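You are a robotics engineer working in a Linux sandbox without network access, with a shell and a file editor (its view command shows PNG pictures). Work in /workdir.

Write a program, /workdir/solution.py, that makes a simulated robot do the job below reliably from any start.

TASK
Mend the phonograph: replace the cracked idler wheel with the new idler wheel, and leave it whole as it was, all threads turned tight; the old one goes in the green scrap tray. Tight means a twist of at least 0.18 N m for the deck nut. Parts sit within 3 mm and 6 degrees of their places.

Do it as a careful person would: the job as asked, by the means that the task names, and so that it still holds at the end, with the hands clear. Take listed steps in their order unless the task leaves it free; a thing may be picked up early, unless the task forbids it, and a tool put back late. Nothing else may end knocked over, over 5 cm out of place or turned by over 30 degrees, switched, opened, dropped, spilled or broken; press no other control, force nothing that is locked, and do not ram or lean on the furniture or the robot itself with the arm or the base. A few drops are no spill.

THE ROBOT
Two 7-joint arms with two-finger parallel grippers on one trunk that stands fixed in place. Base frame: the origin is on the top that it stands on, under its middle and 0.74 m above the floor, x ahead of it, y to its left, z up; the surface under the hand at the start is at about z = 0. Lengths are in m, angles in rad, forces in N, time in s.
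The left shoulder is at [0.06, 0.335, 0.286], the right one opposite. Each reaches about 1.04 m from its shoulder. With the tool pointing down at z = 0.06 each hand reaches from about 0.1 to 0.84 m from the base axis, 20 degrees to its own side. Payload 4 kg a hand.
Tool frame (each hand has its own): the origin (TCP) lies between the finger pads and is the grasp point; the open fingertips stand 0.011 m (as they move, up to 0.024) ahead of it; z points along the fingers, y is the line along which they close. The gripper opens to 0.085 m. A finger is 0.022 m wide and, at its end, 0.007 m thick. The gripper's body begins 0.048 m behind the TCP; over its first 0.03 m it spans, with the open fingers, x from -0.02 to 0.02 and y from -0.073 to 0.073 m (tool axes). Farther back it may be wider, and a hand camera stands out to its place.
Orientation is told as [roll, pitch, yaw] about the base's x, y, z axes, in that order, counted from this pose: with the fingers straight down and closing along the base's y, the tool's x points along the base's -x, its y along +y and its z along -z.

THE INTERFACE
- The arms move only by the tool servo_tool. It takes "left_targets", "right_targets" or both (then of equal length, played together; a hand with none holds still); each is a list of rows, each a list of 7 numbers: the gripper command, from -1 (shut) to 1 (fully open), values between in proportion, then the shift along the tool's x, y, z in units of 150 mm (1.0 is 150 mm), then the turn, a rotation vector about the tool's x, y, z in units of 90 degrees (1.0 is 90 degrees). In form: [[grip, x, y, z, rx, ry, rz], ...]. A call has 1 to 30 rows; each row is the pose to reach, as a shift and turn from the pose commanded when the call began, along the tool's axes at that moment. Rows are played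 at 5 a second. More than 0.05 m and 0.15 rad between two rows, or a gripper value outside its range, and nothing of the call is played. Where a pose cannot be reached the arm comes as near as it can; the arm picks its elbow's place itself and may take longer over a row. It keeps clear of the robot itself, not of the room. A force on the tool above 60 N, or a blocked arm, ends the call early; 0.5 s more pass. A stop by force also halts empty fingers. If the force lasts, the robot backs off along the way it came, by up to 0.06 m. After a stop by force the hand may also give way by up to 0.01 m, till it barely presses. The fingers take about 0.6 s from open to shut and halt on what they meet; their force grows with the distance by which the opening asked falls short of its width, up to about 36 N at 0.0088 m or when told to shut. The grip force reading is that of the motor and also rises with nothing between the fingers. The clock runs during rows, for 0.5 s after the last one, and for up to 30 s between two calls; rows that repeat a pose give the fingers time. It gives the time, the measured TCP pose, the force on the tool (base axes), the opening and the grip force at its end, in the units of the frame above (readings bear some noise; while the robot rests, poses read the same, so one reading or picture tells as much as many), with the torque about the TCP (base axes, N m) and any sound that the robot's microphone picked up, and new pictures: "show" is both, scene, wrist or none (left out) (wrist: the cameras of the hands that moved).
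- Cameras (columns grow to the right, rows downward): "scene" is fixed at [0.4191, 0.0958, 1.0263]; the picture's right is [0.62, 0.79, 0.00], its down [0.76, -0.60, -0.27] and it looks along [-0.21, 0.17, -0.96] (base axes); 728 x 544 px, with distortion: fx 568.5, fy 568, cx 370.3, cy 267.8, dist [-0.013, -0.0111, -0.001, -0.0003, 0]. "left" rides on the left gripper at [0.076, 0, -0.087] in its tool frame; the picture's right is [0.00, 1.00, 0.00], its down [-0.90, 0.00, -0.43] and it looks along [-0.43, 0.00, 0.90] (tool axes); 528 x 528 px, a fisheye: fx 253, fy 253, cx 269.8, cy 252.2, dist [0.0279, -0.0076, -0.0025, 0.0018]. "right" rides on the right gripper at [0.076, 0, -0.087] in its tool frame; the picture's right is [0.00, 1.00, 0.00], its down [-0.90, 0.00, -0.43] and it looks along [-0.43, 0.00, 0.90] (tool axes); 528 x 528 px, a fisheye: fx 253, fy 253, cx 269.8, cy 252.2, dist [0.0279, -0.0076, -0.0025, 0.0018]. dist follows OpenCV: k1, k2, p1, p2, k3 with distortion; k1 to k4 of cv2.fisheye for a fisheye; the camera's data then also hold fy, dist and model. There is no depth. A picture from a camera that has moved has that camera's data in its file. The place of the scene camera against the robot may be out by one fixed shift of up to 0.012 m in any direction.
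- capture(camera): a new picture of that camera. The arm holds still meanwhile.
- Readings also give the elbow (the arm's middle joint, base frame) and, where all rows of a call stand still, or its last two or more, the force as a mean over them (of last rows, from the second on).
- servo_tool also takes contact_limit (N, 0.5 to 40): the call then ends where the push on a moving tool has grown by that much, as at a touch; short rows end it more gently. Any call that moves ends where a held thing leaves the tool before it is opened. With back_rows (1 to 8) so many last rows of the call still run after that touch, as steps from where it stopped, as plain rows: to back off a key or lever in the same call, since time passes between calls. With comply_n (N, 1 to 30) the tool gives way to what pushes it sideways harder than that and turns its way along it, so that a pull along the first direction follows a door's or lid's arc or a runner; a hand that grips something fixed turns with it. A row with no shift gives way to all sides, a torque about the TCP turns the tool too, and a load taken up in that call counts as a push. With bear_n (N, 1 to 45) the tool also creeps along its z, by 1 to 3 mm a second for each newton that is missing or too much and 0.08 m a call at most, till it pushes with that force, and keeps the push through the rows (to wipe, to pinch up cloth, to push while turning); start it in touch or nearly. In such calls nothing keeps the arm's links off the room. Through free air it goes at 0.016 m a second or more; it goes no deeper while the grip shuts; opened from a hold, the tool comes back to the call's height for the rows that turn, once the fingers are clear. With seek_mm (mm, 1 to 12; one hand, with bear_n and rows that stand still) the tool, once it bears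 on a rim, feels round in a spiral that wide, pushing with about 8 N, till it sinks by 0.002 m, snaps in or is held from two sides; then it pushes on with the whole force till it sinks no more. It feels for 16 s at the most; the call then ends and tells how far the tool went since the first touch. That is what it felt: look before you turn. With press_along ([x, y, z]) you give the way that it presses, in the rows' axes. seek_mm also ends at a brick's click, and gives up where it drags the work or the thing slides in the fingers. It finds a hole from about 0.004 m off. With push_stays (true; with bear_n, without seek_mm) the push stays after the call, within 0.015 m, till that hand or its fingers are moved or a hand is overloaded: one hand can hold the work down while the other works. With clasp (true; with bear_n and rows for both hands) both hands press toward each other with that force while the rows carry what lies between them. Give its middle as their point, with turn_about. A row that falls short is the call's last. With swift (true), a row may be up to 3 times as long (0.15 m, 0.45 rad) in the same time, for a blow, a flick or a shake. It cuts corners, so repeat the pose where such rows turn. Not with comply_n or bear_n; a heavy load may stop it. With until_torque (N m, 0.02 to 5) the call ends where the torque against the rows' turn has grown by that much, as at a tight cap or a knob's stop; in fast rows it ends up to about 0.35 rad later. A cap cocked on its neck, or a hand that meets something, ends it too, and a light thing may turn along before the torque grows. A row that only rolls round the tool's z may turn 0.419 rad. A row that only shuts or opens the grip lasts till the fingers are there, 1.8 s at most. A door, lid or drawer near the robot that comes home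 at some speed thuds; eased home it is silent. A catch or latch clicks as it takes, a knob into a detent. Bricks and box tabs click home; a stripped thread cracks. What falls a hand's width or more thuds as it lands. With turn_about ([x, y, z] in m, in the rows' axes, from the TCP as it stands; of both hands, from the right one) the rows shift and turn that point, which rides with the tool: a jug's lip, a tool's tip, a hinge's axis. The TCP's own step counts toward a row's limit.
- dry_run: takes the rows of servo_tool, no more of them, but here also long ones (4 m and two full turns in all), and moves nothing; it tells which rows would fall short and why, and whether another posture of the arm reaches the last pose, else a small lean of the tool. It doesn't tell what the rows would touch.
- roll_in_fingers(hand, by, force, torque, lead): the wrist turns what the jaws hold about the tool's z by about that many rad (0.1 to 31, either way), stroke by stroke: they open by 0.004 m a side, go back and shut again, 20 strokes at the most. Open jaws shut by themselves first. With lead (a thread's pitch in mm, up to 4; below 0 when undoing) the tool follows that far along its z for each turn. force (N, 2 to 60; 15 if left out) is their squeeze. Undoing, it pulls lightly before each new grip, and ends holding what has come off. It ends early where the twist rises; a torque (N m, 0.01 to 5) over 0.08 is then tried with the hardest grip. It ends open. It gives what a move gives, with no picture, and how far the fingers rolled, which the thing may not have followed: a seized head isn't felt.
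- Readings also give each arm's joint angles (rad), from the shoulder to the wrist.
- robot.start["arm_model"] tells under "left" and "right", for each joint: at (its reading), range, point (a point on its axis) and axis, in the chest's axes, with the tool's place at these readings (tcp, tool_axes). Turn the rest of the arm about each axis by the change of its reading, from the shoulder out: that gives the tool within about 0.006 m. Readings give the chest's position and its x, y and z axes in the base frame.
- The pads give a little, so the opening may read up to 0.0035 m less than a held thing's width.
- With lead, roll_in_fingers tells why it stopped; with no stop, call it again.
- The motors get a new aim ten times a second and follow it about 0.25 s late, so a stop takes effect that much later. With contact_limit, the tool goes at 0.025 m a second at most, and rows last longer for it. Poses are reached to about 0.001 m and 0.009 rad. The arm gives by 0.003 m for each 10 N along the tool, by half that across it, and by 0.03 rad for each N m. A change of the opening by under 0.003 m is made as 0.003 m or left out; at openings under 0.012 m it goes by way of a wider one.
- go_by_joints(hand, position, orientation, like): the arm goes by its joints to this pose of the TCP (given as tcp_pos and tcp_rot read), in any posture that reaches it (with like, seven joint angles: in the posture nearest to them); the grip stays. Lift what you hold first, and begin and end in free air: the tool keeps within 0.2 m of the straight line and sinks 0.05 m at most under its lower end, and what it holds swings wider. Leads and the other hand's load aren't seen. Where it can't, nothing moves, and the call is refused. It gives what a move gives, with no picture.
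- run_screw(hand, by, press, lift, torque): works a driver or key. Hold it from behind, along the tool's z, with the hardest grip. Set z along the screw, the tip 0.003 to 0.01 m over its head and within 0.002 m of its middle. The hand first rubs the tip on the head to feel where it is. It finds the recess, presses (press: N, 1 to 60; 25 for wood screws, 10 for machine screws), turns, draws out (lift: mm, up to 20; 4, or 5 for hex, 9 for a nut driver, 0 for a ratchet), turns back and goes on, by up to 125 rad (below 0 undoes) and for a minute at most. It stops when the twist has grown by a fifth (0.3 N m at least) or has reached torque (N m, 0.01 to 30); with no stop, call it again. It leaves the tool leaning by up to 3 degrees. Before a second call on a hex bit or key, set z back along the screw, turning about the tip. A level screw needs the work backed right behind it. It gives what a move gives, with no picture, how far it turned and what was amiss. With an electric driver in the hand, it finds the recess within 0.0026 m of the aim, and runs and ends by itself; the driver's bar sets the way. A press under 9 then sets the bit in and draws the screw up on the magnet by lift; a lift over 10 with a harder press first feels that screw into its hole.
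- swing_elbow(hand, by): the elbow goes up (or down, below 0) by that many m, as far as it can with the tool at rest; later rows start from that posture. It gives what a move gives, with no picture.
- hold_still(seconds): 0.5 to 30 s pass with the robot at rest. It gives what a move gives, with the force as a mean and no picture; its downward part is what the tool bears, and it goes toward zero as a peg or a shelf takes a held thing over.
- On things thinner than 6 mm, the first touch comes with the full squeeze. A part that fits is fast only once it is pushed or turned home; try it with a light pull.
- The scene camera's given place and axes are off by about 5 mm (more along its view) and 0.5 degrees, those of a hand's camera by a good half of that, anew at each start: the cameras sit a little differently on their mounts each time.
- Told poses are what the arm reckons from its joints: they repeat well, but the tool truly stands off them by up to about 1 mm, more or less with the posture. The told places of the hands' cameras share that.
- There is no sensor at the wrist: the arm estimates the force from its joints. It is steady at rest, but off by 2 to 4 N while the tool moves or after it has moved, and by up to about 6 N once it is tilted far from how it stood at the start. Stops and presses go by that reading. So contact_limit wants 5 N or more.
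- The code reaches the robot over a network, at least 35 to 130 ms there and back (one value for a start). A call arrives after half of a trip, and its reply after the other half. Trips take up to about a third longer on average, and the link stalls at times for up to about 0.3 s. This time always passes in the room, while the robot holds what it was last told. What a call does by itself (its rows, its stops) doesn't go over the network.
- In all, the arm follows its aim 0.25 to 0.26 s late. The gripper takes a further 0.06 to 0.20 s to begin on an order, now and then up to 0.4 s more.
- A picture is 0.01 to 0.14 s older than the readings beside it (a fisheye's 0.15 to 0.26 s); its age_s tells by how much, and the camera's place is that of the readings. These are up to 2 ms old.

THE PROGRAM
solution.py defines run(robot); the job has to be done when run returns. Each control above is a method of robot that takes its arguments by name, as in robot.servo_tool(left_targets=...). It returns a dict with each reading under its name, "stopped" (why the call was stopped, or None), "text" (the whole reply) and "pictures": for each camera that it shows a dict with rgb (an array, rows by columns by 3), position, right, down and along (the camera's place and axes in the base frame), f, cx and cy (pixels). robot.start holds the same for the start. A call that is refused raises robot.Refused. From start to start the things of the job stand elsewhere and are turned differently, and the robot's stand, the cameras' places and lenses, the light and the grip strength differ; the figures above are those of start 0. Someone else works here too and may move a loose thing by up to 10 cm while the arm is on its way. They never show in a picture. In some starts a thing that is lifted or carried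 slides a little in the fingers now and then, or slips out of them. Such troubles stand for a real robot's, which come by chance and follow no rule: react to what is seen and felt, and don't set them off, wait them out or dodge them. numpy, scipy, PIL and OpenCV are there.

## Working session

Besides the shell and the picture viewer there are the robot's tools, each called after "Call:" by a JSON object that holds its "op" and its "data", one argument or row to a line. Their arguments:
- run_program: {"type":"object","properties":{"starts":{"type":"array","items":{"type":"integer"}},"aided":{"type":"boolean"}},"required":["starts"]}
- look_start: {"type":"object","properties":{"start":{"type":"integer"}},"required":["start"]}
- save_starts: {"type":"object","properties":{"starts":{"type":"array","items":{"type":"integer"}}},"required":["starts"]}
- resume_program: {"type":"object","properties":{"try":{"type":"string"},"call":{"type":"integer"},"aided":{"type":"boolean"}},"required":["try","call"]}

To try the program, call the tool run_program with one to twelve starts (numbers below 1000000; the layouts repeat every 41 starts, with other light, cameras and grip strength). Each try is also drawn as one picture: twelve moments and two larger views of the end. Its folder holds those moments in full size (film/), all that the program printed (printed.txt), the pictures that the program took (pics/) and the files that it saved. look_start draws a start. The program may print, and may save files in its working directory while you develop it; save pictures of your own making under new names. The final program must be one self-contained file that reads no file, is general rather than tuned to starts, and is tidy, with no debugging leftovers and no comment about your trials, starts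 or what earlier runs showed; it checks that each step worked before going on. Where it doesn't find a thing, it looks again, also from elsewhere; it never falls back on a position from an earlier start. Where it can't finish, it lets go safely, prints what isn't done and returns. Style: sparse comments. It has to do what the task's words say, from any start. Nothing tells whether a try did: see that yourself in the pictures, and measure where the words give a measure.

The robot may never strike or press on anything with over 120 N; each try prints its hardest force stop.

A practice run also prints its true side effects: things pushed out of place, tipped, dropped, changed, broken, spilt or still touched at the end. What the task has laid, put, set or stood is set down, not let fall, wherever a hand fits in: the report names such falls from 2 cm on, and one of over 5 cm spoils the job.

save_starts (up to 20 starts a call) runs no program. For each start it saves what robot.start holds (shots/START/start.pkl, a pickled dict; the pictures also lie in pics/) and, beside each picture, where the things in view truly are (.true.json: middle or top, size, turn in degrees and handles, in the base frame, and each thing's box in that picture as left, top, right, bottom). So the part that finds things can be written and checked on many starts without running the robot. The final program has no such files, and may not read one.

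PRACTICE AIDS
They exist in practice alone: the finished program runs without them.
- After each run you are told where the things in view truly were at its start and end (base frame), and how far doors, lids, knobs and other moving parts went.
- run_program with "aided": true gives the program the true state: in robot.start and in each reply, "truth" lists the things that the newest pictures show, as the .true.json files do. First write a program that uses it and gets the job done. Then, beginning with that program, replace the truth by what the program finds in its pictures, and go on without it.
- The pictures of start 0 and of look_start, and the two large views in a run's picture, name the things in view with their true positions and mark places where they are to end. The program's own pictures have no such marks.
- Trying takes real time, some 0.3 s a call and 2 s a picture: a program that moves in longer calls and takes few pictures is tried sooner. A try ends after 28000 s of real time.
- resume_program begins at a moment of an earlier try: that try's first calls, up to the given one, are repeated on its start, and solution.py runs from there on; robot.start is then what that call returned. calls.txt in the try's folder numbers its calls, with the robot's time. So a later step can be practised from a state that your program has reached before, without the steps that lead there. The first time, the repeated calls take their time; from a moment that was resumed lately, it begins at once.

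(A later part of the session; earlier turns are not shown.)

```bash
cd /workdir; cat src/c_vision.py src/d_things.py
```

```text
# ---------------------------------------------------------------- pictures

COMPASS = hoop(1.0, 0.0, 16)[:, :2]


class View:
    """A picture with its camera. The mount is a shift and a turn that correct the camera's told place."""

    def __init__(self, picture, mount=None):
        self.lens = picture
        self.rgb = picture["rgb"].astype(np.float32)
        axes = np.stack([picture[key] for key in ("right", "down", "along")], 1)
        self.told = np.asarray(picture["position"], float), Rotation.from_matrix(axes).as_matrix()
        self.mount = np.zeros(6) if mount is None else mount
        self.fisheye = picture.get("model") == "fisheye"
        self.free = np.zeros(self.rgb.shape[:2], np.uint8)
        self.free[4:-4, 4:-4] = 1
        if self.fisheye:
            v, u = np.indices(self.free.shape)
            self.free[np.hypot(u - picture["cx"], v - picture["cy"]) > 1.04 * picture["f"]] = 0
        self.tones, self.lines = None, {}

    def camera(self, mount=None):
        mount = self.mount if mount is None else mount
        position, axes = self.told
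        return position + axes @ mount[:3], axes @ Rotation.from_rotvec(mount[3:]).as_matrix()

    def project(self, points, mount=None):
        position, axes = self.camera(mount)
        x, y, z = np.moveaxis((points - position) @ axes, -1, 0)
        lens = self.lens
        k = lens.get("dist", np.zeros(5))
        if self.fisheye:
            r = np.hypot(x, y) + 1e-12
            t = np.minimum(np.arctan2(r, z), 1.6)
            gain = t * np.polyval([*k[3::-1], 1], t * t) / r
            u, v = x * gain, y * gain
        else:
            a, b = (np.clip(w / np.maximum(z, 1e-6), -1, 1) for w in (x, y))
            r2 = a * a + b * b
            gain = np.polyval([k[4], k[1], k[0], 1], r2)
            u = a * gain + 2 * k[2] * a * b + k[3] * (r2 + 2 * a * a)
            v = b * gain + k[2] * (r2 + 2 * b * b) + 2 * k[3] * a * b
        return np.stack([lens["f"] * u + lens["cx"], lens.get("fy", lens["f"]) * v + lens["cy"]], -1)

    def hide(self, points, margin=4):
        hull = cv2.convexHull(np.round(self.project(points)).astype(np.int32))
        cv2.fillConvexPoly(self.free, hull, 0)
        cv2.polylines(self.free, [hull], True, 0, 2 * margin)

    def hide_hand(self, pos, rot, opening):
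        tip, inner = fingertip(opening), opening / 2
        pad = lattice([-0.011, 0.011], [inner, inner + 0.008], [tip, tip - 0.038])
        link = np.vstack([lattice([-0.014, 0.014], [inner, inner + 0.017], [tip - 0.031]),
                          lattice([-0.02, 0.02], [inner + 0.008, inner + 0.032], [tip - 0.046]),
                          lattice([-0.02, 0.02], [0.0, 0.07], [-0.07])])
        for shape in (pad, link):
            for side in (1, -1):
                self.hide(pos + shape * [1, side, 1] @ rot.T)
        self.free[int(self.project(pos + rot @ [-0.02, 0, -0.045])[1]):] = 0

    def hide_arm(self, hand, joints):
        position, axes = self.camera()
        ball = np.vstack([hoop(0.055, 0.0, 8), hoop(0.039, 0.039, 6), hoop(0.039, -0.039, 6)])
        for centre in arm_spine(hand, joints):
            ahead = (centre - position) @ axes
            if np.linalg.norm(ahead) > 0.17 and ahead[2] > (0.25 if self.fisheye else 0.7) * np.linalg.norm(ahead):
                self.hide(centre + ball, 1)

    @staticmethod
    def read(image, pixels, order=cv2.INTER_LINEAR):
        count = pixels.size // 2
        rows = np.resize(pixels.astype(np.float32), (count // 512 + 1, 512, 2))
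        values = cv2.remap(image, rows, None, order).reshape(-1, *image.shape[2:])
        return values[:count].reshape(pixels.shape[:-1] + image.shape[2:])

    def sees(self, pixels):
        return self.read(self.free, pixels, cv2.INTER_NEAREST) > 0

    def tone(self, name):
        """How much each pixel is of this colour, from 0 to 1. The table's wood sets the white and the light."""
        if self.tones is None:
            red, light, blue = np.moveaxis(np.log(cv2.GaussianBlur(self.rgb, (0, 0), 0.6) + 4), -1, 0)
            warmth, tint = red - blue, 2 * light - red - blue
            table = self.project(lattice(np.linspace(0, 0.65, 66), np.linspace(-0.6, 0.6, 121), [0.0]))
            w, t, g = (self.read(m, table)[self.sees(table)] for m in (warmth, tint, light))
            woody = (w > 0.2) & (w < 0.8) & (abs(t - 0.03) < 0.13)
            if woody.sum() > 30:
                woody &= w > np.percentile(w[woody], 80) - 0.12
                usual = [np.median(m[woody]) for m in (w, t, g)]
            else:
                usual = [0.45, 0.03, 4.9]
            warmth, tint, light = warmth - usual[0], tint - usual[1], light - usual[2]
            untinted = ramp(abs(tint), 0.25, 0.12)
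            plain = ramp(warmth, -0.12, -0.24) * untinted
            self.tones = {
                "wood": ramp(warmth, -0.22, -0.12) * ramp(warmth, 0.45, 0.3) * ramp(abs(tint), 0.16, 0.09),
                "table": ramp(warmth, -0.15, -0.07) * ramp(warmth, 0.4, 0.25) * ramp(abs(tint), 0.16, 0.09),
                "plain": plain,
                "pale": plain * ramp(light, -0.05, 0.25),
                "dark": ramp(light, -0.1, -0.5) * ramp(warmth, 0.0, -0.15),
                "red": ramp(tint, -0.2, -0.4) * ramp(warmth, -0.1, 0.1),
                "green": ramp(tint, 0.3, 0.6) * ramp(warmth, -0.05, -0.25),
                "yellow": ramp(tint, 0.1, 0.25) * ramp(warmth, -0.2, 0.0),
                "blue": ramp(warmth, -0.75, -1.0),
            }
        if name.startswith("not "):
            return 1 - self.tones[name[4:]]
        return self.tones[name]

    def edge_at(self, pixels, normals, slack):
        """How clearly an edge with this normal shows within slack of each pixel, from 0 to 1; NaN where it is hidden."""
        if not self.lines:
            smooth = np.log(cv2.GaussianBlur(self.rgb, (0, 0), 0.9) + 30)
            du, dv = (cv2.Sobel(smooth, cv2.CV_32F, *way, scale=0.125) for way in ((1, 0), (0, 1)))
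            steepest = cv2.dilate(np.sqrt(np.sum(du**2 + dv**2, -1)), np.ones((3, 3))) + 1e-6
            slopes = [np.linalg.norm(c * du + s * dv, axis=-1) for c, s in COMPASS[:8].astype(np.float32)]
            self.lines[1] = np.vstack([ramp(slope, 0.008, 0.035) * ramp(slope / steepest, 0.6, 0.95) for slope in slopes])
        if slack not in self.lines:
            self.lines[slack] = cv2.blur(cv2.dilate(self.lines[1], np.ones((slack, slack))), (slack, slack))
        way = np.round(np.arctan2(normals[..., 1], normals[..., 0]) * 8 / np.pi) % 8
        stacked = pixels + np.multiply.outer(way, [0, len(self.rgb)])
        return np.where(self.sees(pixels), self.read(self.lines[slack], stacked), np.nan)


def top_view(views, tone, points, unseen):
    """The mean tone at these points, over the views that show them."""
    total, count = 0.05 * unseen, 0.05
    for view in views:
        pixels = view.project(points)
        seen = view.sees(pixels)
        total, count = total + seen * view.read(view.tone(tone), pixels), count + seen
    return (total / count).astype(np.float32)


def floor_grid(centre, cells, step):
    axis = np.arange(-cells, cells + 1) * step
    return (lattice(axis, axis, [0.0]) + [*centre[:2], 0]).reshape(len(axis), len(axis), 3)


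def sweep(views, pattern, centre, reach, step, yaws=(0.0,), allowed=None):
    """The pose on the table at which the pattern's points best show their tones, and its score from 0 to 1."""
    inner = int(reach / step)
    rim = int(max(np.hypot(*points[:, :2].T).max() for _, points in pattern) / step) + 2
    grid = floor_grid(centre, inner + rim, step)
    maps = {(tone, z): top_view(views, tone, grid + z * UP, 0.4) for tone, points in pattern for z in set(points[:, 2])}
    size = 2 * inner + 1
    places = grid[rim:-rim, rim:-rim]
    best = None, 0.0
    for yaw in yaws:
        score = 1.0 if allowed is None else allowed(places, yaw)
        for tone, points in pattern:
            cells = np.round(points @ turn(2, yaw).T / step).astype(int) + rim
            score = score * sum(maps[tone, z][i:i + size, j:j + size] for (i, j, _), z in zip(cells, points[:, 2])) / len(points)
        peak = np.unravel_index(np.argmax(score), score.shape)
        value = score[peak] ** (1 / len(pattern))
        if value > best[1]:
            plateau = (score > 0.97 * score[peak]) & (np.linalg.norm(places - places[peak], axis=-1) < 6 * step)
            best = np.array([*places[plateau].mean(0), yaw]), value
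    return best


# An edge is a row of: x, y, outward normal (2), its height where that side faces the camera and
# where it faces away (NaN: not to be seen), and the colour step from outside to inside (3).
ANY_STEP = np.zeros(3)
LIGHTER = np.array([0.3, 0.65, 0.7])
DARKER = -np.full(3, 0.58)
GREYER = np.array([-0.85, -0.2, 0.45])
YELLOWER = np.array([0.4, 0.4, -0.8])
REDDER = np.array([0.5, -0.8, -0.3])


def circle(radius, near, far, step, centre=(0.0, 0.0)):
    normals = hoop(1.0, 0.0, int(np.clip(radius * 2500, 16, 90)))[:, :2]
    return np.hstack([centre + radius * normals, normals, np.tile([near, far, *step], (len(normals), 1))])


def rectangle(x_range, y_range, near, far, step):
    rows = []
    for axis, (own, other) in enumerate([(x_range, y_range), (y_range, x_range)]):
        for level, sign in zip(own, (-1, 1)):
            for along in np.linspace(other[0] + 0.006, other[1] - 0.006, 36):
                rows.append([*np.roll([level, along], axis), *np.roll([sign, 0], axis), near, far, *step])
    return np.array(rows)


def facing(view, edges, pose, mount=None):
    """The edge points that this view shows: local place, normal in the picture and colour step."""
    eye = (view.camera(mount)[0] - pose[:3]) @ turn(2, pose[3])
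    near = np.sum(edges[:, 2:4] * (eye[:2] - edges[:, :2]), 1) > 0
    points = np.c_[edges[:, :2], np.where(near, edges[:, 4], edges[:, 5])]
    keep = ~np.isnan(points[:, 2])
    points, edges = points[keep], edges[keep]
    pixels = view.project(carry(pose, points), mount)
    along = view.project(carry(pose, points + 1e-4 * np.c_[-edges[:, 3], edges[:, 2], 0 * points[:, 2]]), mount) - pixels
    normals = along[:, ::-1] * [-1, 1] / np.linalg.norm(along, axis=1, keepdims=True)
    keep = view.sees(pixels)
    return points[keep], normals[keep], edges[keep, 6:]


def contrast(slopes, steps):
    return np.where(steps.any(-1), -np.sum(slopes * steps, -1), 0.8 * np.linalg.norm(slopes, axis=-1))


def snap(view, edges, pose, reach, step, turns=(0.0,)):
    """The pose nearby at which the edges meet the most contrast."""
    points, normals, steps = facing(view, edges, pose)
    if len(points) < 8:
        return pose
    smooth = cv2.GaussianBlur(view.rgb, (0, 0), 1.0)
    slopes = [cv2.Sobel(smooth, cv2.CV_32F, *way, scale=0.125) * view.free[..., None] for way in ((1, 0), (0, 1))]
    shifts = floor_grid((0, 0), int(reach / step), step).reshape(-1, 3)
    scores = []
    for angle in turns:
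        pixels = view.project(carry(pose + [0, 0, 0, angle], points) + shifts[:, None])
        slope = sum(view.read(slopes[i], pixels) * normals[:, i, None] for i in (0, 1))
        scores.append(np.tanh(contrast(slope, steps) / 12).mean(1))
    i, j = np.unravel_index(np.argmax(scores), (len(turns), len(shifts)))
    return pose + [*shifts[j], turns[i]]


def match(view, edges, pose, mount, span):
    """For each edge point: where the picture shows it, searched along its normal, and how clearly."""
    points, normals, steps = facing(view, edges, pose, mount)
    if len(points) == 0:
        return points, normals, np.zeros((0, 2)), np.zeros(0)
    pixels = view.project(carry(pose, points), mount)
    offsets = np.arange(-span - 2, span + 2.01, 0.25)
    profile = view.read(view.rgb, pixels[:, None] + offsets[:, None] * normals[:, None])
    slope = contrast(4 * ndimage.gaussian_filter1d(profile, 2.5, axis=1, order=1, mode="nearest"), steps[:, None])
    peak = 8 + np.argmax((slope * np.exp(-0.5 * (offsets / span) ** 2))[:, 8:-8], 1)
    window = np.clip(slope - 0.4 * slope[np.arange(len(peak)), peak, None], 0, None)
    window *= abs(np.arange(len(offsets)) - peak[:, None]) <= 7
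    shift = window @ offsets / (window.sum(1) + 1e-9)
    found = pixels + shift[:, None] * normals
    return points, normals, found, ramp(slope[np.arange(len(peak)), peak], 2, 10) * view.sees(found)


def refine(views, edges, pose, pose_spread, mount_spread=None, spans=(3, 2, 1.5)):
    """Fits the pose, and the camera's mount if asked. Also gives the share of edge points that agree."""
    spread = np.r_[pose_spread, np.zeros(6) if mount_spread is None else mount_spread]
    loose = spread > 0
    prior = np.r_[pose, views[0].mount]
    state = prior.copy()

    def unpack(values):
        full = prior.copy()
        full[loose] += values * spread[loose]
        return full

    def misses(full):
        return np.concatenate([np.sum((view.project(carry(full[:4], points), full[4:]) - found) * normals, 1)
                               for view, (points, normals, found, _) in zip(views, matches)])

    for span in spans:
        matches = [match(view, edges, state[:4], state[4:], span) for view in views]
        clarity = np.concatenate([m[3] for m in matches])
        if clarity.sum() < 6:
            return pose, views[0].mount, 0.0
        fit = least_squares(lambda v: np.r_[misses(unpack(v)) * clarity, 0.7 * v], (state - prior)[loose] / spread[loose],
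                            loss="soft_l1" if span > 2 else "cauchy", f_scale=0.5, max_nfev=20)
        state = unpack(fit.x)
    return state[:4], state[4:], float(np.mean((abs(misses(state)) < 1.0) & (clarity > 0.2)))


# ---------------------------------------------------------------- the things
# The case's frame lies on the table under the spindle, with x toward the tonearm.

HIDDEN = np.nan
ORIGIN = np.zeros(4)
ALL_YAWS = np.radians(np.arange(-180, 180, 4))
STUDS = [(-0.087, 0.077), (0.087, -0.077)]
PIN = (0.053, 0.0)
CASE_FLOOR, TRAY_FLOOR = 0.021, 0.004
PITCH, THREAD = 0.001, 0.006
STUD_HEIGHT = 0.0165


def sheet(across, up):
    """Points on the leaflet's sloping page; up runs from 0 at its foot to 1 at its top."""
    return np.array([[x, -0.0965 + 0.16 * s, round(0.265 * s, 3)] for x, s in lattice(across, up)])


CASE_PATTERN = [
    ("red", lattice([0.113, 0.12, 0.153], np.linspace(-0.09, 0.09, 7), [0.055])),
    ("plain", lattice(np.linspace(-0.085, 0.075, 5), np.linspace(-0.075, 0.075, 4), [0.06])),
    ("not plain", frame(0.116, 0.106, 0.06)),
    ("not red", lattice([0.175], np.linspace(-0.09, 0.09, 5), [0.0])),
]
TRAY_PATTERN = [("green", frame(0.044, 0.044, 0.02)), ("not green", frame(0.058, 0.058, 0.02))]
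LEAFLET_PATTERN = [
    ("pale", sheet([-0.2, 0.2], [0.04, 0.25, 0.5, 0.75, 0.96])),
    ("plain", sheet(np.linspace(-0.18, 0.18, 7), [0.04, 0.96])),
    ("not wood", sheet(np.linspace(-0.16, 0.16, 5), [0.25, 0.5, 0.75])),
    ("not plain", sheet(np.linspace(-0.18, 0.18, 5), [-0.05, 1.06])),
    *(("wood", sheet([side], [0.1, 0.25, 0.5, 0.75, 0.96])) for side in (-0.23, 0.23)),
]
CASE_OUTSIDE = rectangle((-0.11, 0.16), (-0.1, 0.1), 0.0, 0.053, REDDER)
CASE_INSIDE = rectangle((-0.0986, 0.0986), (-0.0888, 0.0888), 0.055, 0.0212, LIGHTER)


@dataclass(eq=False)
class Shape:
    """A part as it may show from any side."""
    drums: list             # radius, from height, to height
    marks: list             # circles on its faces: radius, height, 1 if they face up and -1 if down
    landmark: tuple         # radius and height of something round that gives it away
    tone: str
    rests: tuple = (0.0,)   # the tilts at which it can lie on a level top
    topple: float = 0.0     # let go at up to this tilt, it falls upright


@dataclass(eq=False)
class Part:
    name: str
    shape: Shape
    seat: tuple             # its foot in the case's frame
    radius: float
    slab: float             # height of its widest piece
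    height: float
    width: float            # across the place where it is gripped
    hold: float             # the fingertips above its foot
    entry: float            # height above the seat at which it meets its pin
    edges: np.ndarray       # those that show where it lies loose
    seated_edges: np.ndarray
    pattern: list
    fastening: str = "none"
    half: tuple = (0.0, 0.0)
    sides: int = 24         # flats of the place where it is gripped
    pose: np.ndarray = None
    seated: bool = True
    lie: tuple = None       # its foot and axes, if it is not upright
    lost: np.ndarray = None  # where it was last, if its place is unknown
    berth: np.ndarray = None
    undone: float = 0.0
    lifts_case: bool = False
    failed: list = field(default_factory=list)

    @property
    def is_plate(self):
        return self.half[0] > 0

    @property
    def size(self):
        return max(self.radius, *self.half)

    @property
    def is_large(self):
        return self.size > 0.05

    @property
    def screwed_on(self):
        return self.seated and self.fastening == "thread"

    @property
    def opening(self):
        return self.width + 0.014

    @property
    def grip_turns(self):
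        return (np.arange(self.sides) + 0.5) * 2 * np.pi / self.sides

    def outline(self):
        return frame(*self.half, 0.0, 9) * 1.04 if self.is_plate else hoop(self.radius, 0.0, 20)


def make_parts():
    none = np.zeros((0, 9))
    cap = circle(0.0144, 0.0, 0.0122, GREYER)
    ring = np.vstack([circle(0.019, 0.0, 0.016, YELLOWER), circle(0.0123, 0.016, 0.016, DARKER)])
    mat = circle(0.0808, 0.0158, 0.0158, DARKER)
    platter = np.vstack([mat, circle(0.0121, 0.034, 0.034, LIGHTER), circle(0.0038, 0.034, 0.034, DARKER)])
    nut = np.vstack([circle(0.0123, 0.0048, 0.015, YELLOWER), circle(0.0031, 0.015, 0.015, DARKER)])
    plate = rectangle((-0.105, 0.105), (-0.095, 0.095), 0.0, 0.004, LIGHTER)
    deck = np.vstack([plate, circle(0.0046, 0.0175, 0.0175, DARKER)])
    keeper = np.vstack([circle(0.0078, 0.0097, 0.0097, ANY_STEP), circle(0.0079, 0.0, HIDDEN, ANY_STEP)])
    disc = circle(0.0168, 0.0068, 0.0068, LIGHTER)
    hub = np.vstack([disc, circle(0.0078, 0.0068, 0.018, YELLOWER), circle(0.0032, 0.018, 0.018, DARKER)])

    def spot(tone, radius, z, clear):
        return [(tone, hoop(radius, z)), ("wood", hoop(clear, 0.0))]

    squat = 0.0, np.pi / 2, np.pi
    shapes = {
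        "cap": Shape([(0.0144, 0, 0.0125)], [(0.0037, 0, -1)], (0.013, 0.007), "plain", squat, 0.6),
        "ring": Shape([(0.019, 0, 0.016)], [(0.0123, 0, -1), (0.0123, 0.016, 1)], (0.016, 0.008), "yellow", squat[:2], 0.6),
        "platter": Shape([(0.085, 0, 0.016), (0.0121, 0.016, 0.034)], [(0.0808, 0.016, 1), (0.0038, 0.034, 1)], (0.0121, 0.034), "plain"),
        "nut": Shape([(0.0126, 0.0048, 0.015), (0.0072, 0, 0.0048)], [(0.0031, 0, -1), (0.0031, 0.015, 1)], (0.0115, 0.009), "yellow", squat, 0.3),
        "deck": Shape([(0.018, 0.004, 0.0175)], [(0.0046, 0.0175, 1)], (0.0046, 0.0175), "pale"),
        "keeper": Shape([(0.0079, 0, 0.0097)], [(0.003, 0, -1)], (0.007, 0.005), "plain", squat, 0.5),
        "wheel": Shape([(0.0238, 0, 0.007), (0.0078, 0.007, 0.018)],
                       [(0.0168, 0.007, 1), (0.0168, 0, -1), (0.0078, 0.007, 1), (0.0078, 0, -1), (0.0032, 0.018, 1), (0.0032, 0, -1)],
                       (0.018, 0.005), "yellow", (0.0, 2.54, np.pi), 0.9),
    }
    wheel = dict(shape=shapes["wheel"], seat=(*PIN, 0.025), radius=0.024, slab=0.007, height=0.018, width=0.0156, hold=0.0095, entry=0.0246,
                 seated_edges=disc)
    parts = [
        Part("spindle cap", shapes["cap"], (0, 0, 0.096), 0.0145, 0.015, 0.015, 0.0284, 0.002, 0.0095, cap, none,
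             spot("plain", 0.009, 0.008, 0.028), "snap"),
        Part("adaptor ring", shapes["ring"], (0, 0, 0.078), 0.019, 0.016, 0.016, 0.0373, 0.003, 0.018, ring,
             circle(0.019, 0.0, HIDDEN, YELLOWER), spot("yellow", 0.016, 0.016, 0.036), sides=12),
        Part("platter", shapes["platter"], (0, 0, 0.062), 0.085, 0.016, 0.034, 0.023, 0.018, 0.0435, platter, mat,
             spot("plain", 0.072, 0.016, 0.102), sides=8),
        *(Part(name, shapes["nut"], (*stud, 0.059), 0.013, 0.015, 0.015, 0.025, 0.003, 0.012, nut, nut,
               spot("yellow", 0.008, 0.012, 0.026), "thread") for name, stud in zip(("rear nut", "front nut"), STUDS)),
        Part("deck plate", shapes["deck"], (0, 0, 0.055), 0.0, 0.004, 0.018, 0.0352, 0.006, 0.0505, deck, plate,
             [("not wood", frame(0.097, 0.087, 0.004)), ("pale", hoop(0.05, 0.004)), ("wood", frame(0.114, 0.104, 0.004))],
             half=(0.105, 0.095), sides=12),
        Part("keeper cap", shapes["keeper"], (*PIN, 0.0435), 0.008, 0.01, 0.01, 0.0158, 0.002, 0.006, keeper, none,
             spot("pale", 0.004, 0.009, 0.017), "snap"),
        Part("old wheel", edges=hub, **wheel,
             pattern=[("pale", hoop(0.013, 0.007)), ("yellow", hoop(0.005, 0.014)), ("not plain", hoop(0.021, 0.007))]),
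        Part("new wheel", edges=np.vstack([hub, circle(0.0238, 0.0, 0.007, GREYER)]), seated=False, **wheel,
             pattern=[("dark", hoop(0.0205, 0.007)), ("pale", hoop(0.013, 0.007)), ("yellow", hoop(0.003, 0.012)),
                      ("wood", hoop(0.036, 0.0))]),
    ]
    return {part.name: part for part in parts}
```

```bash
cd /workdir; cat src/e_bench.py src/f_plan.py
```

```text
# ---------------------------------------------------------------- room to move
# A solid is a box (middle, axes, half sides) whose plan is rounded outward by a radius.

CARRY_HEIGHT = 0.122
LOOK_HEIGHT = 0.05
PADS = 24
MAP_STEP, MAP_CELLS = 0.01, 60


def block(pose, x, y, z, radius=0.0):
    low, high = np.transpose([x, y, z])
    return carry(pose, (low + high) / 2), turn(2, pose[3]), (high - low) / 2, radius


def post(pose, centre, radius, top):
    return block(pose, [centre[0]] * 2, [centre[1]] * 2, (0, top), radius)


def part_solids(part, pose):
    x, y = part.half
    return [block(pose, (-x, x), (-y, y), (0, part.slab), part.radius), post(pose, (0, 0), part.width / 2, part.height)]


def fallen_solids(part, foot, rot):
    pieces = [((0, 0), *drum) for drum in part.shape.drums] + [(part.half, 0, 0, part.slab)] * part.is_plate
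    return [(foot + (low + high) / 2 * rot[:, 2], rot, np.array([*half, (high - low) / 2]), radius)
            for half, radius, low, high in pieces]


ROBOT_SOLIDS = [
    post(ORIGIN, (0, 0), 0.055, 0.06),
    block(ORIGIN, (-0.1, 0.076), (-0.027, 0.027), (0.06, 0.103), 0.003),
    (np.array([-0.11, 0, 0.5]), turn(1, -0.264), np.array([0, 0, 0.42]), 0.03),
    *(post(ORIGIN, SHOULDER[hand], 0.06, 0.33) for hand in HANDS),
]


def gaps(points, solids):
    """The distance from each point to the nearest solid, up to 0.16."""
    flat = points.reshape(-1, 3)
    low, high = flat.min(0, initial=np.inf), flat.max(0, initial=-np.inf)
    nearest = np.full(len(flat), 0.16)
    for middle, axes, half, radius in solids:
        extent = abs(axes) @ half + radius + 0.16
        if np.any(middle + extent < low) or np.any(middle - extent > high):
            continue
        x, y, z = (abs((flat - middle) @ axes) - half).T
        plan = np.hypot(np.maximum(x, 0), np.maximum(y, 0)) + np.minimum(np.maximum(x, y), 0) - radius
        distance = np.hypot(np.maximum(plan, 0), np.maximum(z, 0)) + np.minimum(np.maximum(plan, z), 0)
        nearest = np.minimum(nearest, distance)
    return nearest.reshape(points.shape[:-1])


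def hand_balls(opening):
    """Balls (x, y, z, radius) in the tool's frame that cover the hand; the first PADS are the finger pads."""
    tip, y = fingertip(opening), opening / 2
    pad = lattice([-0.007, 0, 0.007], [y + 0.004], tip - np.array([0.004, 0.012, 0.02, 0.028]), [0.004])
    finger = np.vstack([
        lattice([-0.006, 0.006], [y + 0.008], [tip - 0.035], [0.008]),
        lattice([-0.006, 0.006], [y + 0.016], [tip - 0.043], [0.009]),
        lattice([-0.007, 0.007], [y + 0.023], [tip - 0.053], [0.011]),
        lattice([-0.006, 0.006], [y / 2 + 0.038], [tip - 0.072], [0.014]),
        [[0, y / 2 + 0.018, -0.04, 0.012], [0, 0.054, -0.07, 0.018], [0, 0.054, -0.09, 0.018], [0.056, 0.028, -0.145, 0.022]],
    ])
    body = [[0, 0, -0.08, 0.036], [-0.03, 0, -0.095, 0.025], [0.05, 0, -0.11, 0.02], [0.082, 0, -0.1, 0.023],
            *([0, 0, z, 0.046] for z in np.linspace(-0.115, -WRIST, 6))]
    return np.vstack([pad, pad * [1, -1, 1, 1], finger, finger * [1, -1, 1, 1], body])


def arm_solids(hand, joints, opening):
    pos, rot, _, _ = forward(hand, joints)
    balls = [(pos + rot @ ball[:3], ball[3]) for ball in hand_balls(opening)[PADS:]]
    balls += [(centre, 0.055) for centre in arm_spine(hand, joints)[8:-2]]
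    return [(centre, np.eye(3), radius * UP, radius) for centre, radius in balls]


def strain(joints):
    """A cost for a posture: small where it is easy, infinite where it is out of reach."""
    azimuth, _, _, bend, _, pitch, twist = np.moveaxis(abs(joints), -1, 0)
    able = (azimuth < 2.4) & (bend > 0.33) & (bend < 2.46) & (pitch > 0.15) & (pitch < 1.97) & (twist < 2.45)
    cost = 0.15 * twist**2 + 2 * ramp(twist, 1.8, 2.45) + ramp(bend, 0.7, 0.33) + ramp(bend, 2.3, 2.46)
    return np.where(able, cost, np.inf)


def bearing(hand, pos):
    d = np.asarray(pos)[..., :2] - SHOULDER[hand][:2]
    return np.arctan2(d[..., 1], d[..., 0]), np.linalg.norm(d, axis=-1)


def yaw_for(hand, pos, twist):
    """The tool's yaw at which the last joint stands at this twist from its middle."""
    return bearing(hand, pos)[0] - np.pi - twist


def twist_for(hand, pos, yaw):
    return wrap(yaw_for(hand, pos, yaw))


def grasp_pose(part, foot, yaw, lean):
    """The tool's place and axes when it holds the part whose foot is here."""
    rot = tool_axes(yaw, lean)
    aside = 0.012 * np.sin(lean)
    height = part.hold + 0.004 * np.cos(lean) + (0.011 - abs(aside)) * abs(np.sin(lean))
    pinch = foot[..., :3] + np.multiply.outer(height, UP)
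    return pinch + np.asarray(aside)[..., None] * rot[..., 0] - (fingertip(part.width) - 0.004) * rot[..., 2], rot


class Bench:
    """What is known of the table and the things on it."""

    def __init__(self):
        self.parts = make_parts()
        self.case = self.tray = self.leaflet = None
        self.bins = []
        self.map_centre = self.room = self.doubt = None

    def seat_of(self, part):
        return np.array([*carry(self.case, part.seat), self.case[3]])

    def pose_of(self, part):
        return self.seat_of(part) + [0, 0, min(part.undone, THREAD), 0] if part.seated else part.pose

    def case_edges(self):
        deck, platter = self.parts["deck plate"], self.parts["platter"]
        shown = [CASE_OUTSIDE] if deck.seated else [CASE_OUTSIDE, CASE_INSIDE]
        for part in self.parts.values():
            covered = part.seat[2] < deck.seat[2] and deck.seated or part.fastening == "thread" and not platter.seated
            if part.seated and not covered:
                shown.append(part.seated_edges + [*part.seat[:2], 0, 0, part.seat[2], part.seat[2], 0, 0, 0])
        return np.vstack(shown)

    def solids(self, hand=None, without=()):
        found = ROBOT_SOLIDS + self.bins + [post(ORIGIN, SHOULDER[other], 0.075, 0.8) for other in HANDS if hand and other != hand]
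        case = self.case
        if case is not None:
            found += [block(case, x, y, (0, top)) for x, y, top in [
                ((-0.11, 0.16), (-0.1, 0.1), CASE_FLOOR), ((-0.11, -0.098), (-0.1, 0.1), 0.055), ((0.098, 0.16), (-0.1, 0.1), 0.055),
                ((-0.11, 0.16), (-0.1, -0.088), 0.055), ((-0.11, 0.16), (0.088, 0.1), 0.055), ((0.02, 0.07), (-0.113, -0.1), 0.04),
                ((0.123, 0.148), (-0.055, 0.04), 0.096), ((0.12, 0.15), (0.04, 0.11), 0.106)]]
            found += [post(case, (0, 0), 0.028, 0.04), post(case, (0, 0), 0.0035, 0.1055), post(case, (0.081, 0), 0.004, 0.04)]
            found += [post(case, stud, radius, top) for stud in STUDS for radius, top in ((0.003, 0.071), (0.007, 0.055))]
            for part in self.parts.values():
                if part not in without and part.lie:
                    found += fallen_solids(part, *part.lie)
                elif part not in without and self.pose_of(part) is not None:
                    found += part_solids(part, self.pose_of(part))
        if self.tray is not None:
            for side in (-0.047, 0.047):
                found += [block(self.tray, (-0.05, 0.05), (side, side), (0, 0.022), 0.003),
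                          block(self.tray, (side, side), (-0.05, 0.05), (0, 0.022), 0.003)]
        if self.leaflet is not None:
            page = turn(2, self.leaflet[3]) @ turn(0, -np.arctan2(0.16, 0.265))
            found += [(carry(self.leaflet, [0, -0.0165, 0.1325]), page, np.array([0.21, 0.001, 0.168]), 0.014),
                      block(self.leaflet, (-0.21, 0.21), (0.0, 0.1), (0, 0.15), 0.014)]
        return found

    def look_up(self, chart, points):
        cells = (points[..., :2] - self.map_centre) / MAP_STEP + MAP_CELLS
        return ndimage.map_coordinates(chart, np.moveaxis(cells, -1, 0), order=1)

    def off_the_table(self, views, points):
        """Whether the points lie past the table's front edge or far off, where the walls look like its top."""
        yaws, depths = self.case[3] + np.radians(np.arange(-44, 45)), np.arange(-0.56, -0.08, 0.005)
        strip = lattice(depths, np.linspace(-0.45, 0.45, 31), [0.0])[:, [1, 0, 2]]
        profile = top_view(views, "wood", self.case[:3] + strip @ np.swapaxes(turn(2, yaws), 1, 2), 0.5)
        profile = profile.reshape(len(yaws), len(depths), -1).mean(2)
        steps = profile[:, 4:] - profile[:, :-4] + 0.2 * (profile[:, 3:-1] - profile[:, 1:-3])
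        i, j = np.unravel_index(np.argmax(steps), steps.shape)
        offsets = points - self.case[:3]
        past = (offsets @ turn(2, yaws[i])[:, 1] < depths[j + 2]) & (steps[i, j] > 0.35)
        return past | (offsets @ turn(2, self.case[3])[:, 1] > 0.32) | (np.linalg.norm(offsets, axis=-1) > 0.57)

    def chart(self, views):
        """Maps the bins, how far each place lies inside the table's rim, and where its wood did not show."""
        self.map_centre = self.case[:2].copy()
        grid = floor_grid(self.map_centre, 2 * MAP_CELLS, MAP_STEP / 2)
        surely = np.max([top_view([view], "table", grid, 0.0) for view in views], 0)
        bare = cv2.medianBlur(surely * top_view(views, "wood", grid, 0.0), 5)[::2, ::2] > 0.4
        bare[gaps(grid[::2, ::2] + 0.01 * UP, self.solids()) < 0.05] = True
        bare[self.off_the_table(views, grid[::2, ::2])] = False
        top = np.zeros(bare.shape, np.uint8)
        cv2.fillConvexPoly(top, cv2.convexHull(np.argwhere(ndimage.binary_opening(bare, iterations=4).T).astype(np.int32)), 1)
        self.room = ndimage.distance_transform_edt(np.pad(top, 1))[1:-1, 1:-1] * MAP_STEP
        self.doubt = ndimage.gaussian_filter(1.0 - bare, 4)
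        self.bins = []
        for tone in ("blue", "yellow"):
            seen = np.minimum(*(top_view(views, tone, grid + z * UP, 0.0) for z in (0.0, 0.06))) > 0.5
            labels, count = ndimage.label(ndimage.binary_opening(seen, iterations=3))
            for label in range(1, count + 1):
                (x, y), size, angle = cv2.minAreaRect(grid[labels == label][:, :2].astype(np.float32))
                if min(size) > 0.05:
                    self.bins.append((np.array([x, y, 0.07]), turn(2, np.radians(angle)), np.array([*size, 0.14]) / 2, 0.03))


def clearance(hand, pos, rot, opening, solids, load=None):
    """For each pose: the posture's cost, and the room round the pads and round the rest of the arm and its load."""
    joints = inverse(hand, pos, rot)
    _, _, elbow, wrist = forward(hand, joints)
    balls = hand_balls(opening)
    if load is not None:
        balls = np.vstack([balls, np.c_[load, np.zeros(len(load))]])
    points = pos[..., None, :] + balls[:, :3] @ np.swapaxes(rot, -1, -2)
    links = [wrist + share * (elbow - wrist) for share in (0.25, 0.5, 0.75, 1.0)]
    points = np.concatenate([points, np.stack(links, -2)], -2)
    room = np.minimum(gaps(points, solids), points[..., 2] + 0.002) - np.r_[balls[:, 3], [0.055] * len(links)]
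    return strain(joints), room[..., :PADS].min(-1), room[..., PADS:].min(-1)


# ---------------------------------------------------------------- choosing grips, places and ways

LEANS = np.radians([0, -4, 4, -8, 8, -13, 13, -18, 18, -24, 24, -30, 30, -36, 36, -42, 42])
STROKE_STEP = np.pi / 16
BRACE_SPOTS = np.vstack([lattice([-0.06, -0.03, 0.0, 0.025], [-0.064, 0.064], [CASE_FLOOR]),
                         lattice([-0.066], [-0.03, 0.0, 0.03], [CASE_FLOOR]), lattice([0.11, 0.13], [-0.074], [0.055])])
BRACE_RUN = 0.1


@dataclass
class Plan:
    hand: str
    lean: float
    turn: float             # the tool's yaw less the part's
    target: np.ndarray      # the part's pose when it has been moved
    goal: str
    brace: tuple = None     # the other hand's pose, if it has to hold the case down


def grip_cost(hand, part, foot, yaw, lean, solids, opening=None):
    """What it costs to hold the part at this foot and to lift it straight up from there."""
    pos, rot = grasp_pose(part, foot, yaw, lean)
    lift = np.maximum(CARRY_HEIGHT - foot[..., 2], 0.03)
    cost = np.zeros(pos.shape[:-1])
    for share in (0.0, 0.25, 0.55, 1.0):
        posture, pads, body = clearance(hand, pos + np.multiply.outer(share * lift, UP), rot, opening or part.opening, solids)
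        cost = np.maximum(cost, np.where((pads > 0) & (body > 0.003), posture + 1.5 * ramp(body, 0.016, 0.003), np.inf))
    for failed_hand, failed_pos, failed_rot in part.failed:
        alike = (np.linalg.norm((pos - failed_pos)[..., :2], axis=-1) < 0.02) & (np.sum(rot * failed_rot, (-1, -2)) > 2.85)
        cost += 4.0 * alike * (failed_hand == hand)
    return cost


def stroke_range(bench, hand, nut, lean):
    """The yaws between which the hand can turn this nut, and what that costs."""
    seat = bench.seat_of(nut)
    yaws = yaw_for(hand, seat, np.arange(10, -11, -1) * STROKE_STEP)
    costs = grip_cost(hand, nut, seat, yaws, lean + 0 * yaws, bench.solids(hand, [nut]), nut.width + 0.009)
    best = None, None, np.inf
    for steps in (16, 12, 8, 4):
        for first in range(len(yaws) - steps):
            span = costs[first:first + steps + 1]
            cost = (span.max() + span.mean()) / 2 + 16 / steps - 1
            if cost < best[2]:
                best = yaws[first], yaws[first + steps], cost
    return best


def site_costs(bench, hand, part, pose, at_seat, without=()):
    """The cost of each lean and each turn of the grip for the part at this pose."""
    lean, grip_turn = np.meshgrid(LEANS, part.grip_turns, indexing="ij")
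    cost = abs(lean) * (14 if at_seat else 7)
    if at_seat and part.fastening == "thread":
        return cost + [[stroke_range(bench, hand, part, angle)[2]] for angle in LEANS]
    if part.seated and part.fastening == "snap":
        cost += 8 * ramp(bearing(hand, pose)[1], 0.5, 0.68)  # an outstretched arm pulls weakly
    return cost + grip_cost(hand, part, pose, pose[3] + grip_turn, lean, bench.solids(hand, [part, *without]))


def find_berth(bench, part, hand, lean, grip_turn, twist, taker=None, margin=0.025):
    """A free place on the table where this grip can set the part down; taker is a hand and lean that must reach it too."""
    solids = bench.solids(hand, [part])
    taken = solids + [solid for other in bench.parts.values() if other is not part and other.berth is not None
                      for solid in part_solids(other, other.berth)]
    taken.append(block(bench.tray, (-0.05, 0.05), (-0.05, 0.05), (0, 0.022)))
    spots = floor_grid(bench.case, 36, 0.015).reshape(-1, 3)
    size = max(part.radius, min(part.half))
    room = bench.look_up(bench.room, spots) - size
    gap = np.minimum(gaps(spots + 0.004 * UP, taken), gaps(spots + 0.07 * UP, taken)) - size
    cost = 3 * np.linalg.norm(spots - bench.case[:3], axis=1) + 1.5 * ramp(room, 0.08, 0.02) + ramp(gap, 0.07, 0.03)
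    cost += 5 * bench.look_up(bench.doubt, spots) + 2 * ramp(spots[:, 0], 0.15, 0.0)
    for user in [hand] + ([taker[0]] if taker else []):
        radius = bearing(user, spots)[1]
        cost += np.where(radius < 0.8, 12 * np.maximum(abs(radius - 0.45) - 0.1, 0), np.inf)
    cost[(room < margin) | (gap < margin)] = np.inf
    order = np.argsort(cost)[:min(np.isfinite(cost).sum(), 240)]
    twists = np.arange(-8, 9) * 0.25
    for first in range(0, len(order), 16):
        chosen = order[first:first + 16]
        feet = np.repeat(spots[chosen, None], len(twists), 1)
        yaws = yaw_for(hand, feet, twists)
        total = cost[chosen, None] + 0.3 * abs(twists - twist) + grip_cost(hand, part, feet, yaws, lean + 0 * yaws, solids)
        outline = feet[..., None, :] + part.outline() @ np.swapaxes(turn(2, yaws - grip_turn), -1, -2)
        spare = np.min([gaps(outline + z * UP, taken).min(-1) for z in (0.004, 0.07, CARRY_HEIGHT)], 0)
        total += ramp(spare, 0.06, 0.025)
        total[np.minimum(spare, bench.look_up(bench.room, outline).min(-1) + 0.005) < margin] = np.inf
        if taker and np.isfinite(total.min()):
            other_yaws = yaw_for(taker[0], feet, twists)
            total += grip_cost(taker[0], part, feet, other_yaws, taker[1] + 0 * yaws, bench.solids(taker[0], [part])).min(1)[:, None]
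        i, j = np.unravel_index(np.argmin(total), total.shape)
        if np.isfinite(total[i, j]):
            return np.array([*feet[i, j], yaws[i, j] - grip_turn])
    return None


def goal_pose(bench, part, goal):
    return bench.seat_of(part) if goal == "seat" else bench.tray + [0, 0, TRAY_FLOOR, 0]


def plan_to_table(bench, part, start, taker=None):
    """The cheapest of these grips for which the table has a place."""
    pose = bench.pose_of(part)
    ways = [(hand, lean, costs) for hand, table in zip(HANDS, start) for lean, costs in zip(LEANS, table) if np.isfinite(costs.min())]
    ways.sort(key=lambda way: way[2].min())
    for margin, (hand, lean, costs) in product((0.025, 0.012), ways[:10]):
        grip_turn = part.grip_turns[np.argmin(costs)]
        twist = 0.0 if part.screwed_on else twist_for(hand, pose, pose[3] + grip_turn)
        berth = find_berth(bench, part, hand, lean, grip_turn, twist, taker, margin)
        if berth is not None:
            return Plan(hand, lean, grip_turn, berth, "table")
    return None


def plan_to_goal(bench, part, goal, start, end):
    """The cheapest move to the seat or the tray; by way of the table if that is much easier."""
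    turning = np.full((part.sides,) * 2, np.inf if part.is_plate else 2.0 * ("wheel" not in part.name))
    np.fill_diagonal(turning, 0)
    direct = start[..., None] + end[..., None, :] + turning
    plan = None
    if np.isfinite(end.min()) and direct.min() > start.min() + end.min() + 3.5:
        h, lean, _ = np.unravel_index(np.argmin(end), end.shape)
        plan = plan_to_table(bench, part, start, (HANDS[h], LEANS[lean]))
    if plan is None and np.isfinite(direct.min()):
        h, lean, i, j = np.unravel_index(np.argmin(direct), direct.shape)
        turns = part.grip_turns
        plan = Plan(HANDS[h], LEANS[lean], turns[i], goal_pose(bench, part, goal) + [0, 0, 0, turns[j] - turns[i]], goal)
    return plan


def passable(bench, part, plan, without):
    """Whether the hand has a way to the part, and on from there to its target."""
    pose, hand = bench.pose_of(part), plan.hand
    first, last = pose[3] + plan.turn, plan.target[3] + plan.turn
    if part.fastening == "thread" and (part.seated or plan.goal == "seat"):
        yaw = stroke_range(bench, hand, part, plan.lean)[1]
        first, last = (yaw, last) if part.seated else (first, yaw)
    (pos, rot), (end, end_rot) = grasp_pose(part, pose, first, plan.lean), grasp_pose(part, plan.target, last, plan.lean)
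    load = (carry(pose, part.outline()) - pos) @ rot
    solids, above = bench.solids(hand, [part, *without]), LOOK_HEIGHT * UP
    if part.lifts_case:
        plan.brace = find_brace(bench, OTHER[hand], arm_solids(hand, inverse(hand, pos, rot), part.opening))
        if plan.brace is None:
            return False
    return (route(hand, ready_pose(hand), (pos + above, rot), part.opening, solids) is not None
            and route(hand, (pos + above, rot), (end + above, end_rot), part.width, solids, load) is not None)


def choose(bench, part, goal, active, without=()):
    """Plans a move of the part to its seat, the tray or the table."""
    pose = bench.pose_of(part)
    start = np.array([site_costs(bench, hand, part, pose, part.seated, without) + 1.2 * (hand != active) for hand in HANDS])
    end = None
    if goal != "table":
        end = np.array([site_costs(bench, hand, part, goal_pose(bench, part, goal), goal == "seat") for hand in HANDS])
    for _ in range(16):
        plan = plan_to_table(bench, part, start) if end is None else plan_to_goal(bench, part, goal, start, end)
        if plan is None:
            break
        if passable(bench, part, plan, without):
            return plan
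        costs = start[HANDS.index(plan.hand)]
        costs += 0.3 + 0.7 * (LEANS == plan.lean)[:, None] + 1.0 * (abs(wrap(part.grip_turns - plan.turn)) < 0.6)
        costs[LEANS == plan.lean, part.grip_turns == plan.turn] = np.inf
    raise Trouble(f"no hand can bring the {part.name} to the {goal}")


def find_brace(bench, hand, other_arm):
    """A pose from which the shut fingers, going straight ahead, come to bear on the phonograph; clear of the other arm."""
    platter = bench.parts["platter"]
    spots = hoop(0.066, platter.seat[2] + platter.slab, 16) if platter.seated else BRACE_SPOTS
    index, twist, lean = lattice(range(len(spots)), np.arange(-7, 8) * 0.33, LEANS[5:]).T
    rot = tool_axes(yaw_for(hand, bench.case, twist), lean)
    pos = carry(bench.case, spots[index.astype(int)]) + np.multiply.outer(0.011 * abs(np.sin(lean)) + 0.009, UP)
    pos -= fingertip(0.0) * rot[..., 2]
    solids, cost = bench.solids(hand), 1.5 * abs(lean)
    for back, (near, least) in product(np.linspace(0, BRACE_RUN, 4), ((solids, 0.004), (other_arm, 0.015))):
        posture, pads, body = clearance(hand, pos - back * rot[..., 2], rot, 0.0, near)
        cost += np.where(np.minimum(pads, body) > least, posture / 8 + ramp(body, 3 * least, least), np.inf)
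        pos, rot, cost = (values[np.isfinite(cost)] for values in (pos, rot, cost))
        if len(cost) == 0:
            return None
    for i in np.argsort(cost)[:24:3]:
        pose = pos[i] - BRACE_RUN * rot[i, :, 2], rot[i]
        if route(hand, ready_pose(hand), pose, 0.0, solids + other_arm) is not None:
            return pose
    return None


def vantage(bench, hand, spot, height, twist, opening=FULL_OPENING):
    """A clear pose near this spot from which the hand's camera looks down on it, if there is one."""
    pos = floor_grid(spot, 14, 0.02).reshape(-1, 3) + height * UP
    rot = tool_axes(yaw_for(hand, pos, twist), 0.0)
    posture, pads, body = clearance(hand, pos, rot, opening, bench.solids(hand))
    aside = np.linalg.norm((pos + 0.02 * rot[..., 0] - spot[:3])[:, :2], axis=1)
    cost = np.where(np.minimum(pads, body) > 0.03, posture + 12 * aside, np.inf)
    best = np.argmin(cost)
    return (pos[best], rot[best]) if np.isfinite(cost[best]) else None


def stance(rot):
    """The yaw and the lean of a tool whose fingers close along a level line."""
    yaw = np.arctan2(-rot[0, 1], rot[1, 1])
    m = FLIP @ turn(2, -yaw) @ rot
    return yaw, np.arctan2(m[0, 2], m[2, 2])


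def route(hand, start, end, opening, solids, load=None):
    """Poses that lead up, across and down from one pose to another, round the arm's own foot and clear of the solids."""
    first, last = (np.array([*bearing(hand, pos), twist_for(hand, pos, stance(rot)[0]), stance(rot)[1]]) for pos, rot in (start, end))
    lowest = CARRY_HEIGHT + max(fingertip(opening), 0 if load is None else -np.min(load @ start[1][2]))
    share = np.linspace(0, 1, 101)
    arch = np.sin(np.pi * share)
    paces = share, ramp(share, 0.5, 1), ramp(share, 0, 0.5)
    best, best_merit = None, -np.inf
    for extra, pace, bulge, upright in product((0, 0.04, 0.1, 0.17), paces, (0, 0.5, 1), (0, 1) if load is None else (0,)):
        if best_merit > 0.012 - 0.05 * extra:
            break
        azimuth, radius, twist, lean = (first + np.c_[share, share, pace, pace] * (last - first)).T
        radius = radius + bulge * arch**0.6 * (0.42 - radius)
        heights = np.linspace(*(max(pos[2], lowest + extra) for pos, _ in (start, end)), len(share))
        pos = np.c_[SHOULDER[hand][:2] + radius[:, None] * np.c_[np.cos(azimuth), np.sin(azimuth)], heights]
        rot = tool_axes(azimuth - np.pi - twist, lean * (1 - upright * arch))
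        posture, pads, body = clearance(hand, pos[::2], rot[::2], opening, solids, load)
        room = np.minimum(pads, body)
        merit = np.min(room + np.maximum(0.016 - room[[0, -1]].min(), 0)) - 0.05 * extra
        if np.isfinite(posture[2:-2]).all() and room.min() > min(0.002, *(room[[0, -1]] - 0.001)) and merit > best_merit:
            best, best_merit = (pos, rot), merit
    if best is None:
        return None
    pos, rot = best
    turns = Rotation.from_matrix(np.swapaxes(rot[:-1], 1, 2) @ rot[1:]).magnitude()
    effort = np.r_[0, np.cumsum(np.maximum(np.linalg.norm(np.diff(pos, axis=0), axis=1) / 0.035, turns / 0.115))]
    picks = np.searchsorted(effort, np.linspace(0, effort[-1], int(effort[-1]) + 2)[1:] - 1e-9)
    corners = [start, (pos[0], rot[0]), *((pos[i], rot[i]) for i in picks), (pos[-1], rot[-1]), end]
    return [pose for here, there in zip(corners, corners[1:]) for pose in line(here, there)]


def line(start, end, step=0.045, turn_step=0.14):
    spin = Rotation.from_matrix(start[1].T @ end[1]).as_rotvec()
    count = int(np.ceil(max(np.linalg.norm(end[0] - start[0]) / step, np.linalg.norm(spin) / turn_step) - 1e-6))
    return [(start[0] + share * (end[0] - start[0]), start[1] @ Rotation.from_rotvec(share * spin).as_matrix())
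            for share in np.arange(1, count + 1) / max(count, 1)]
```

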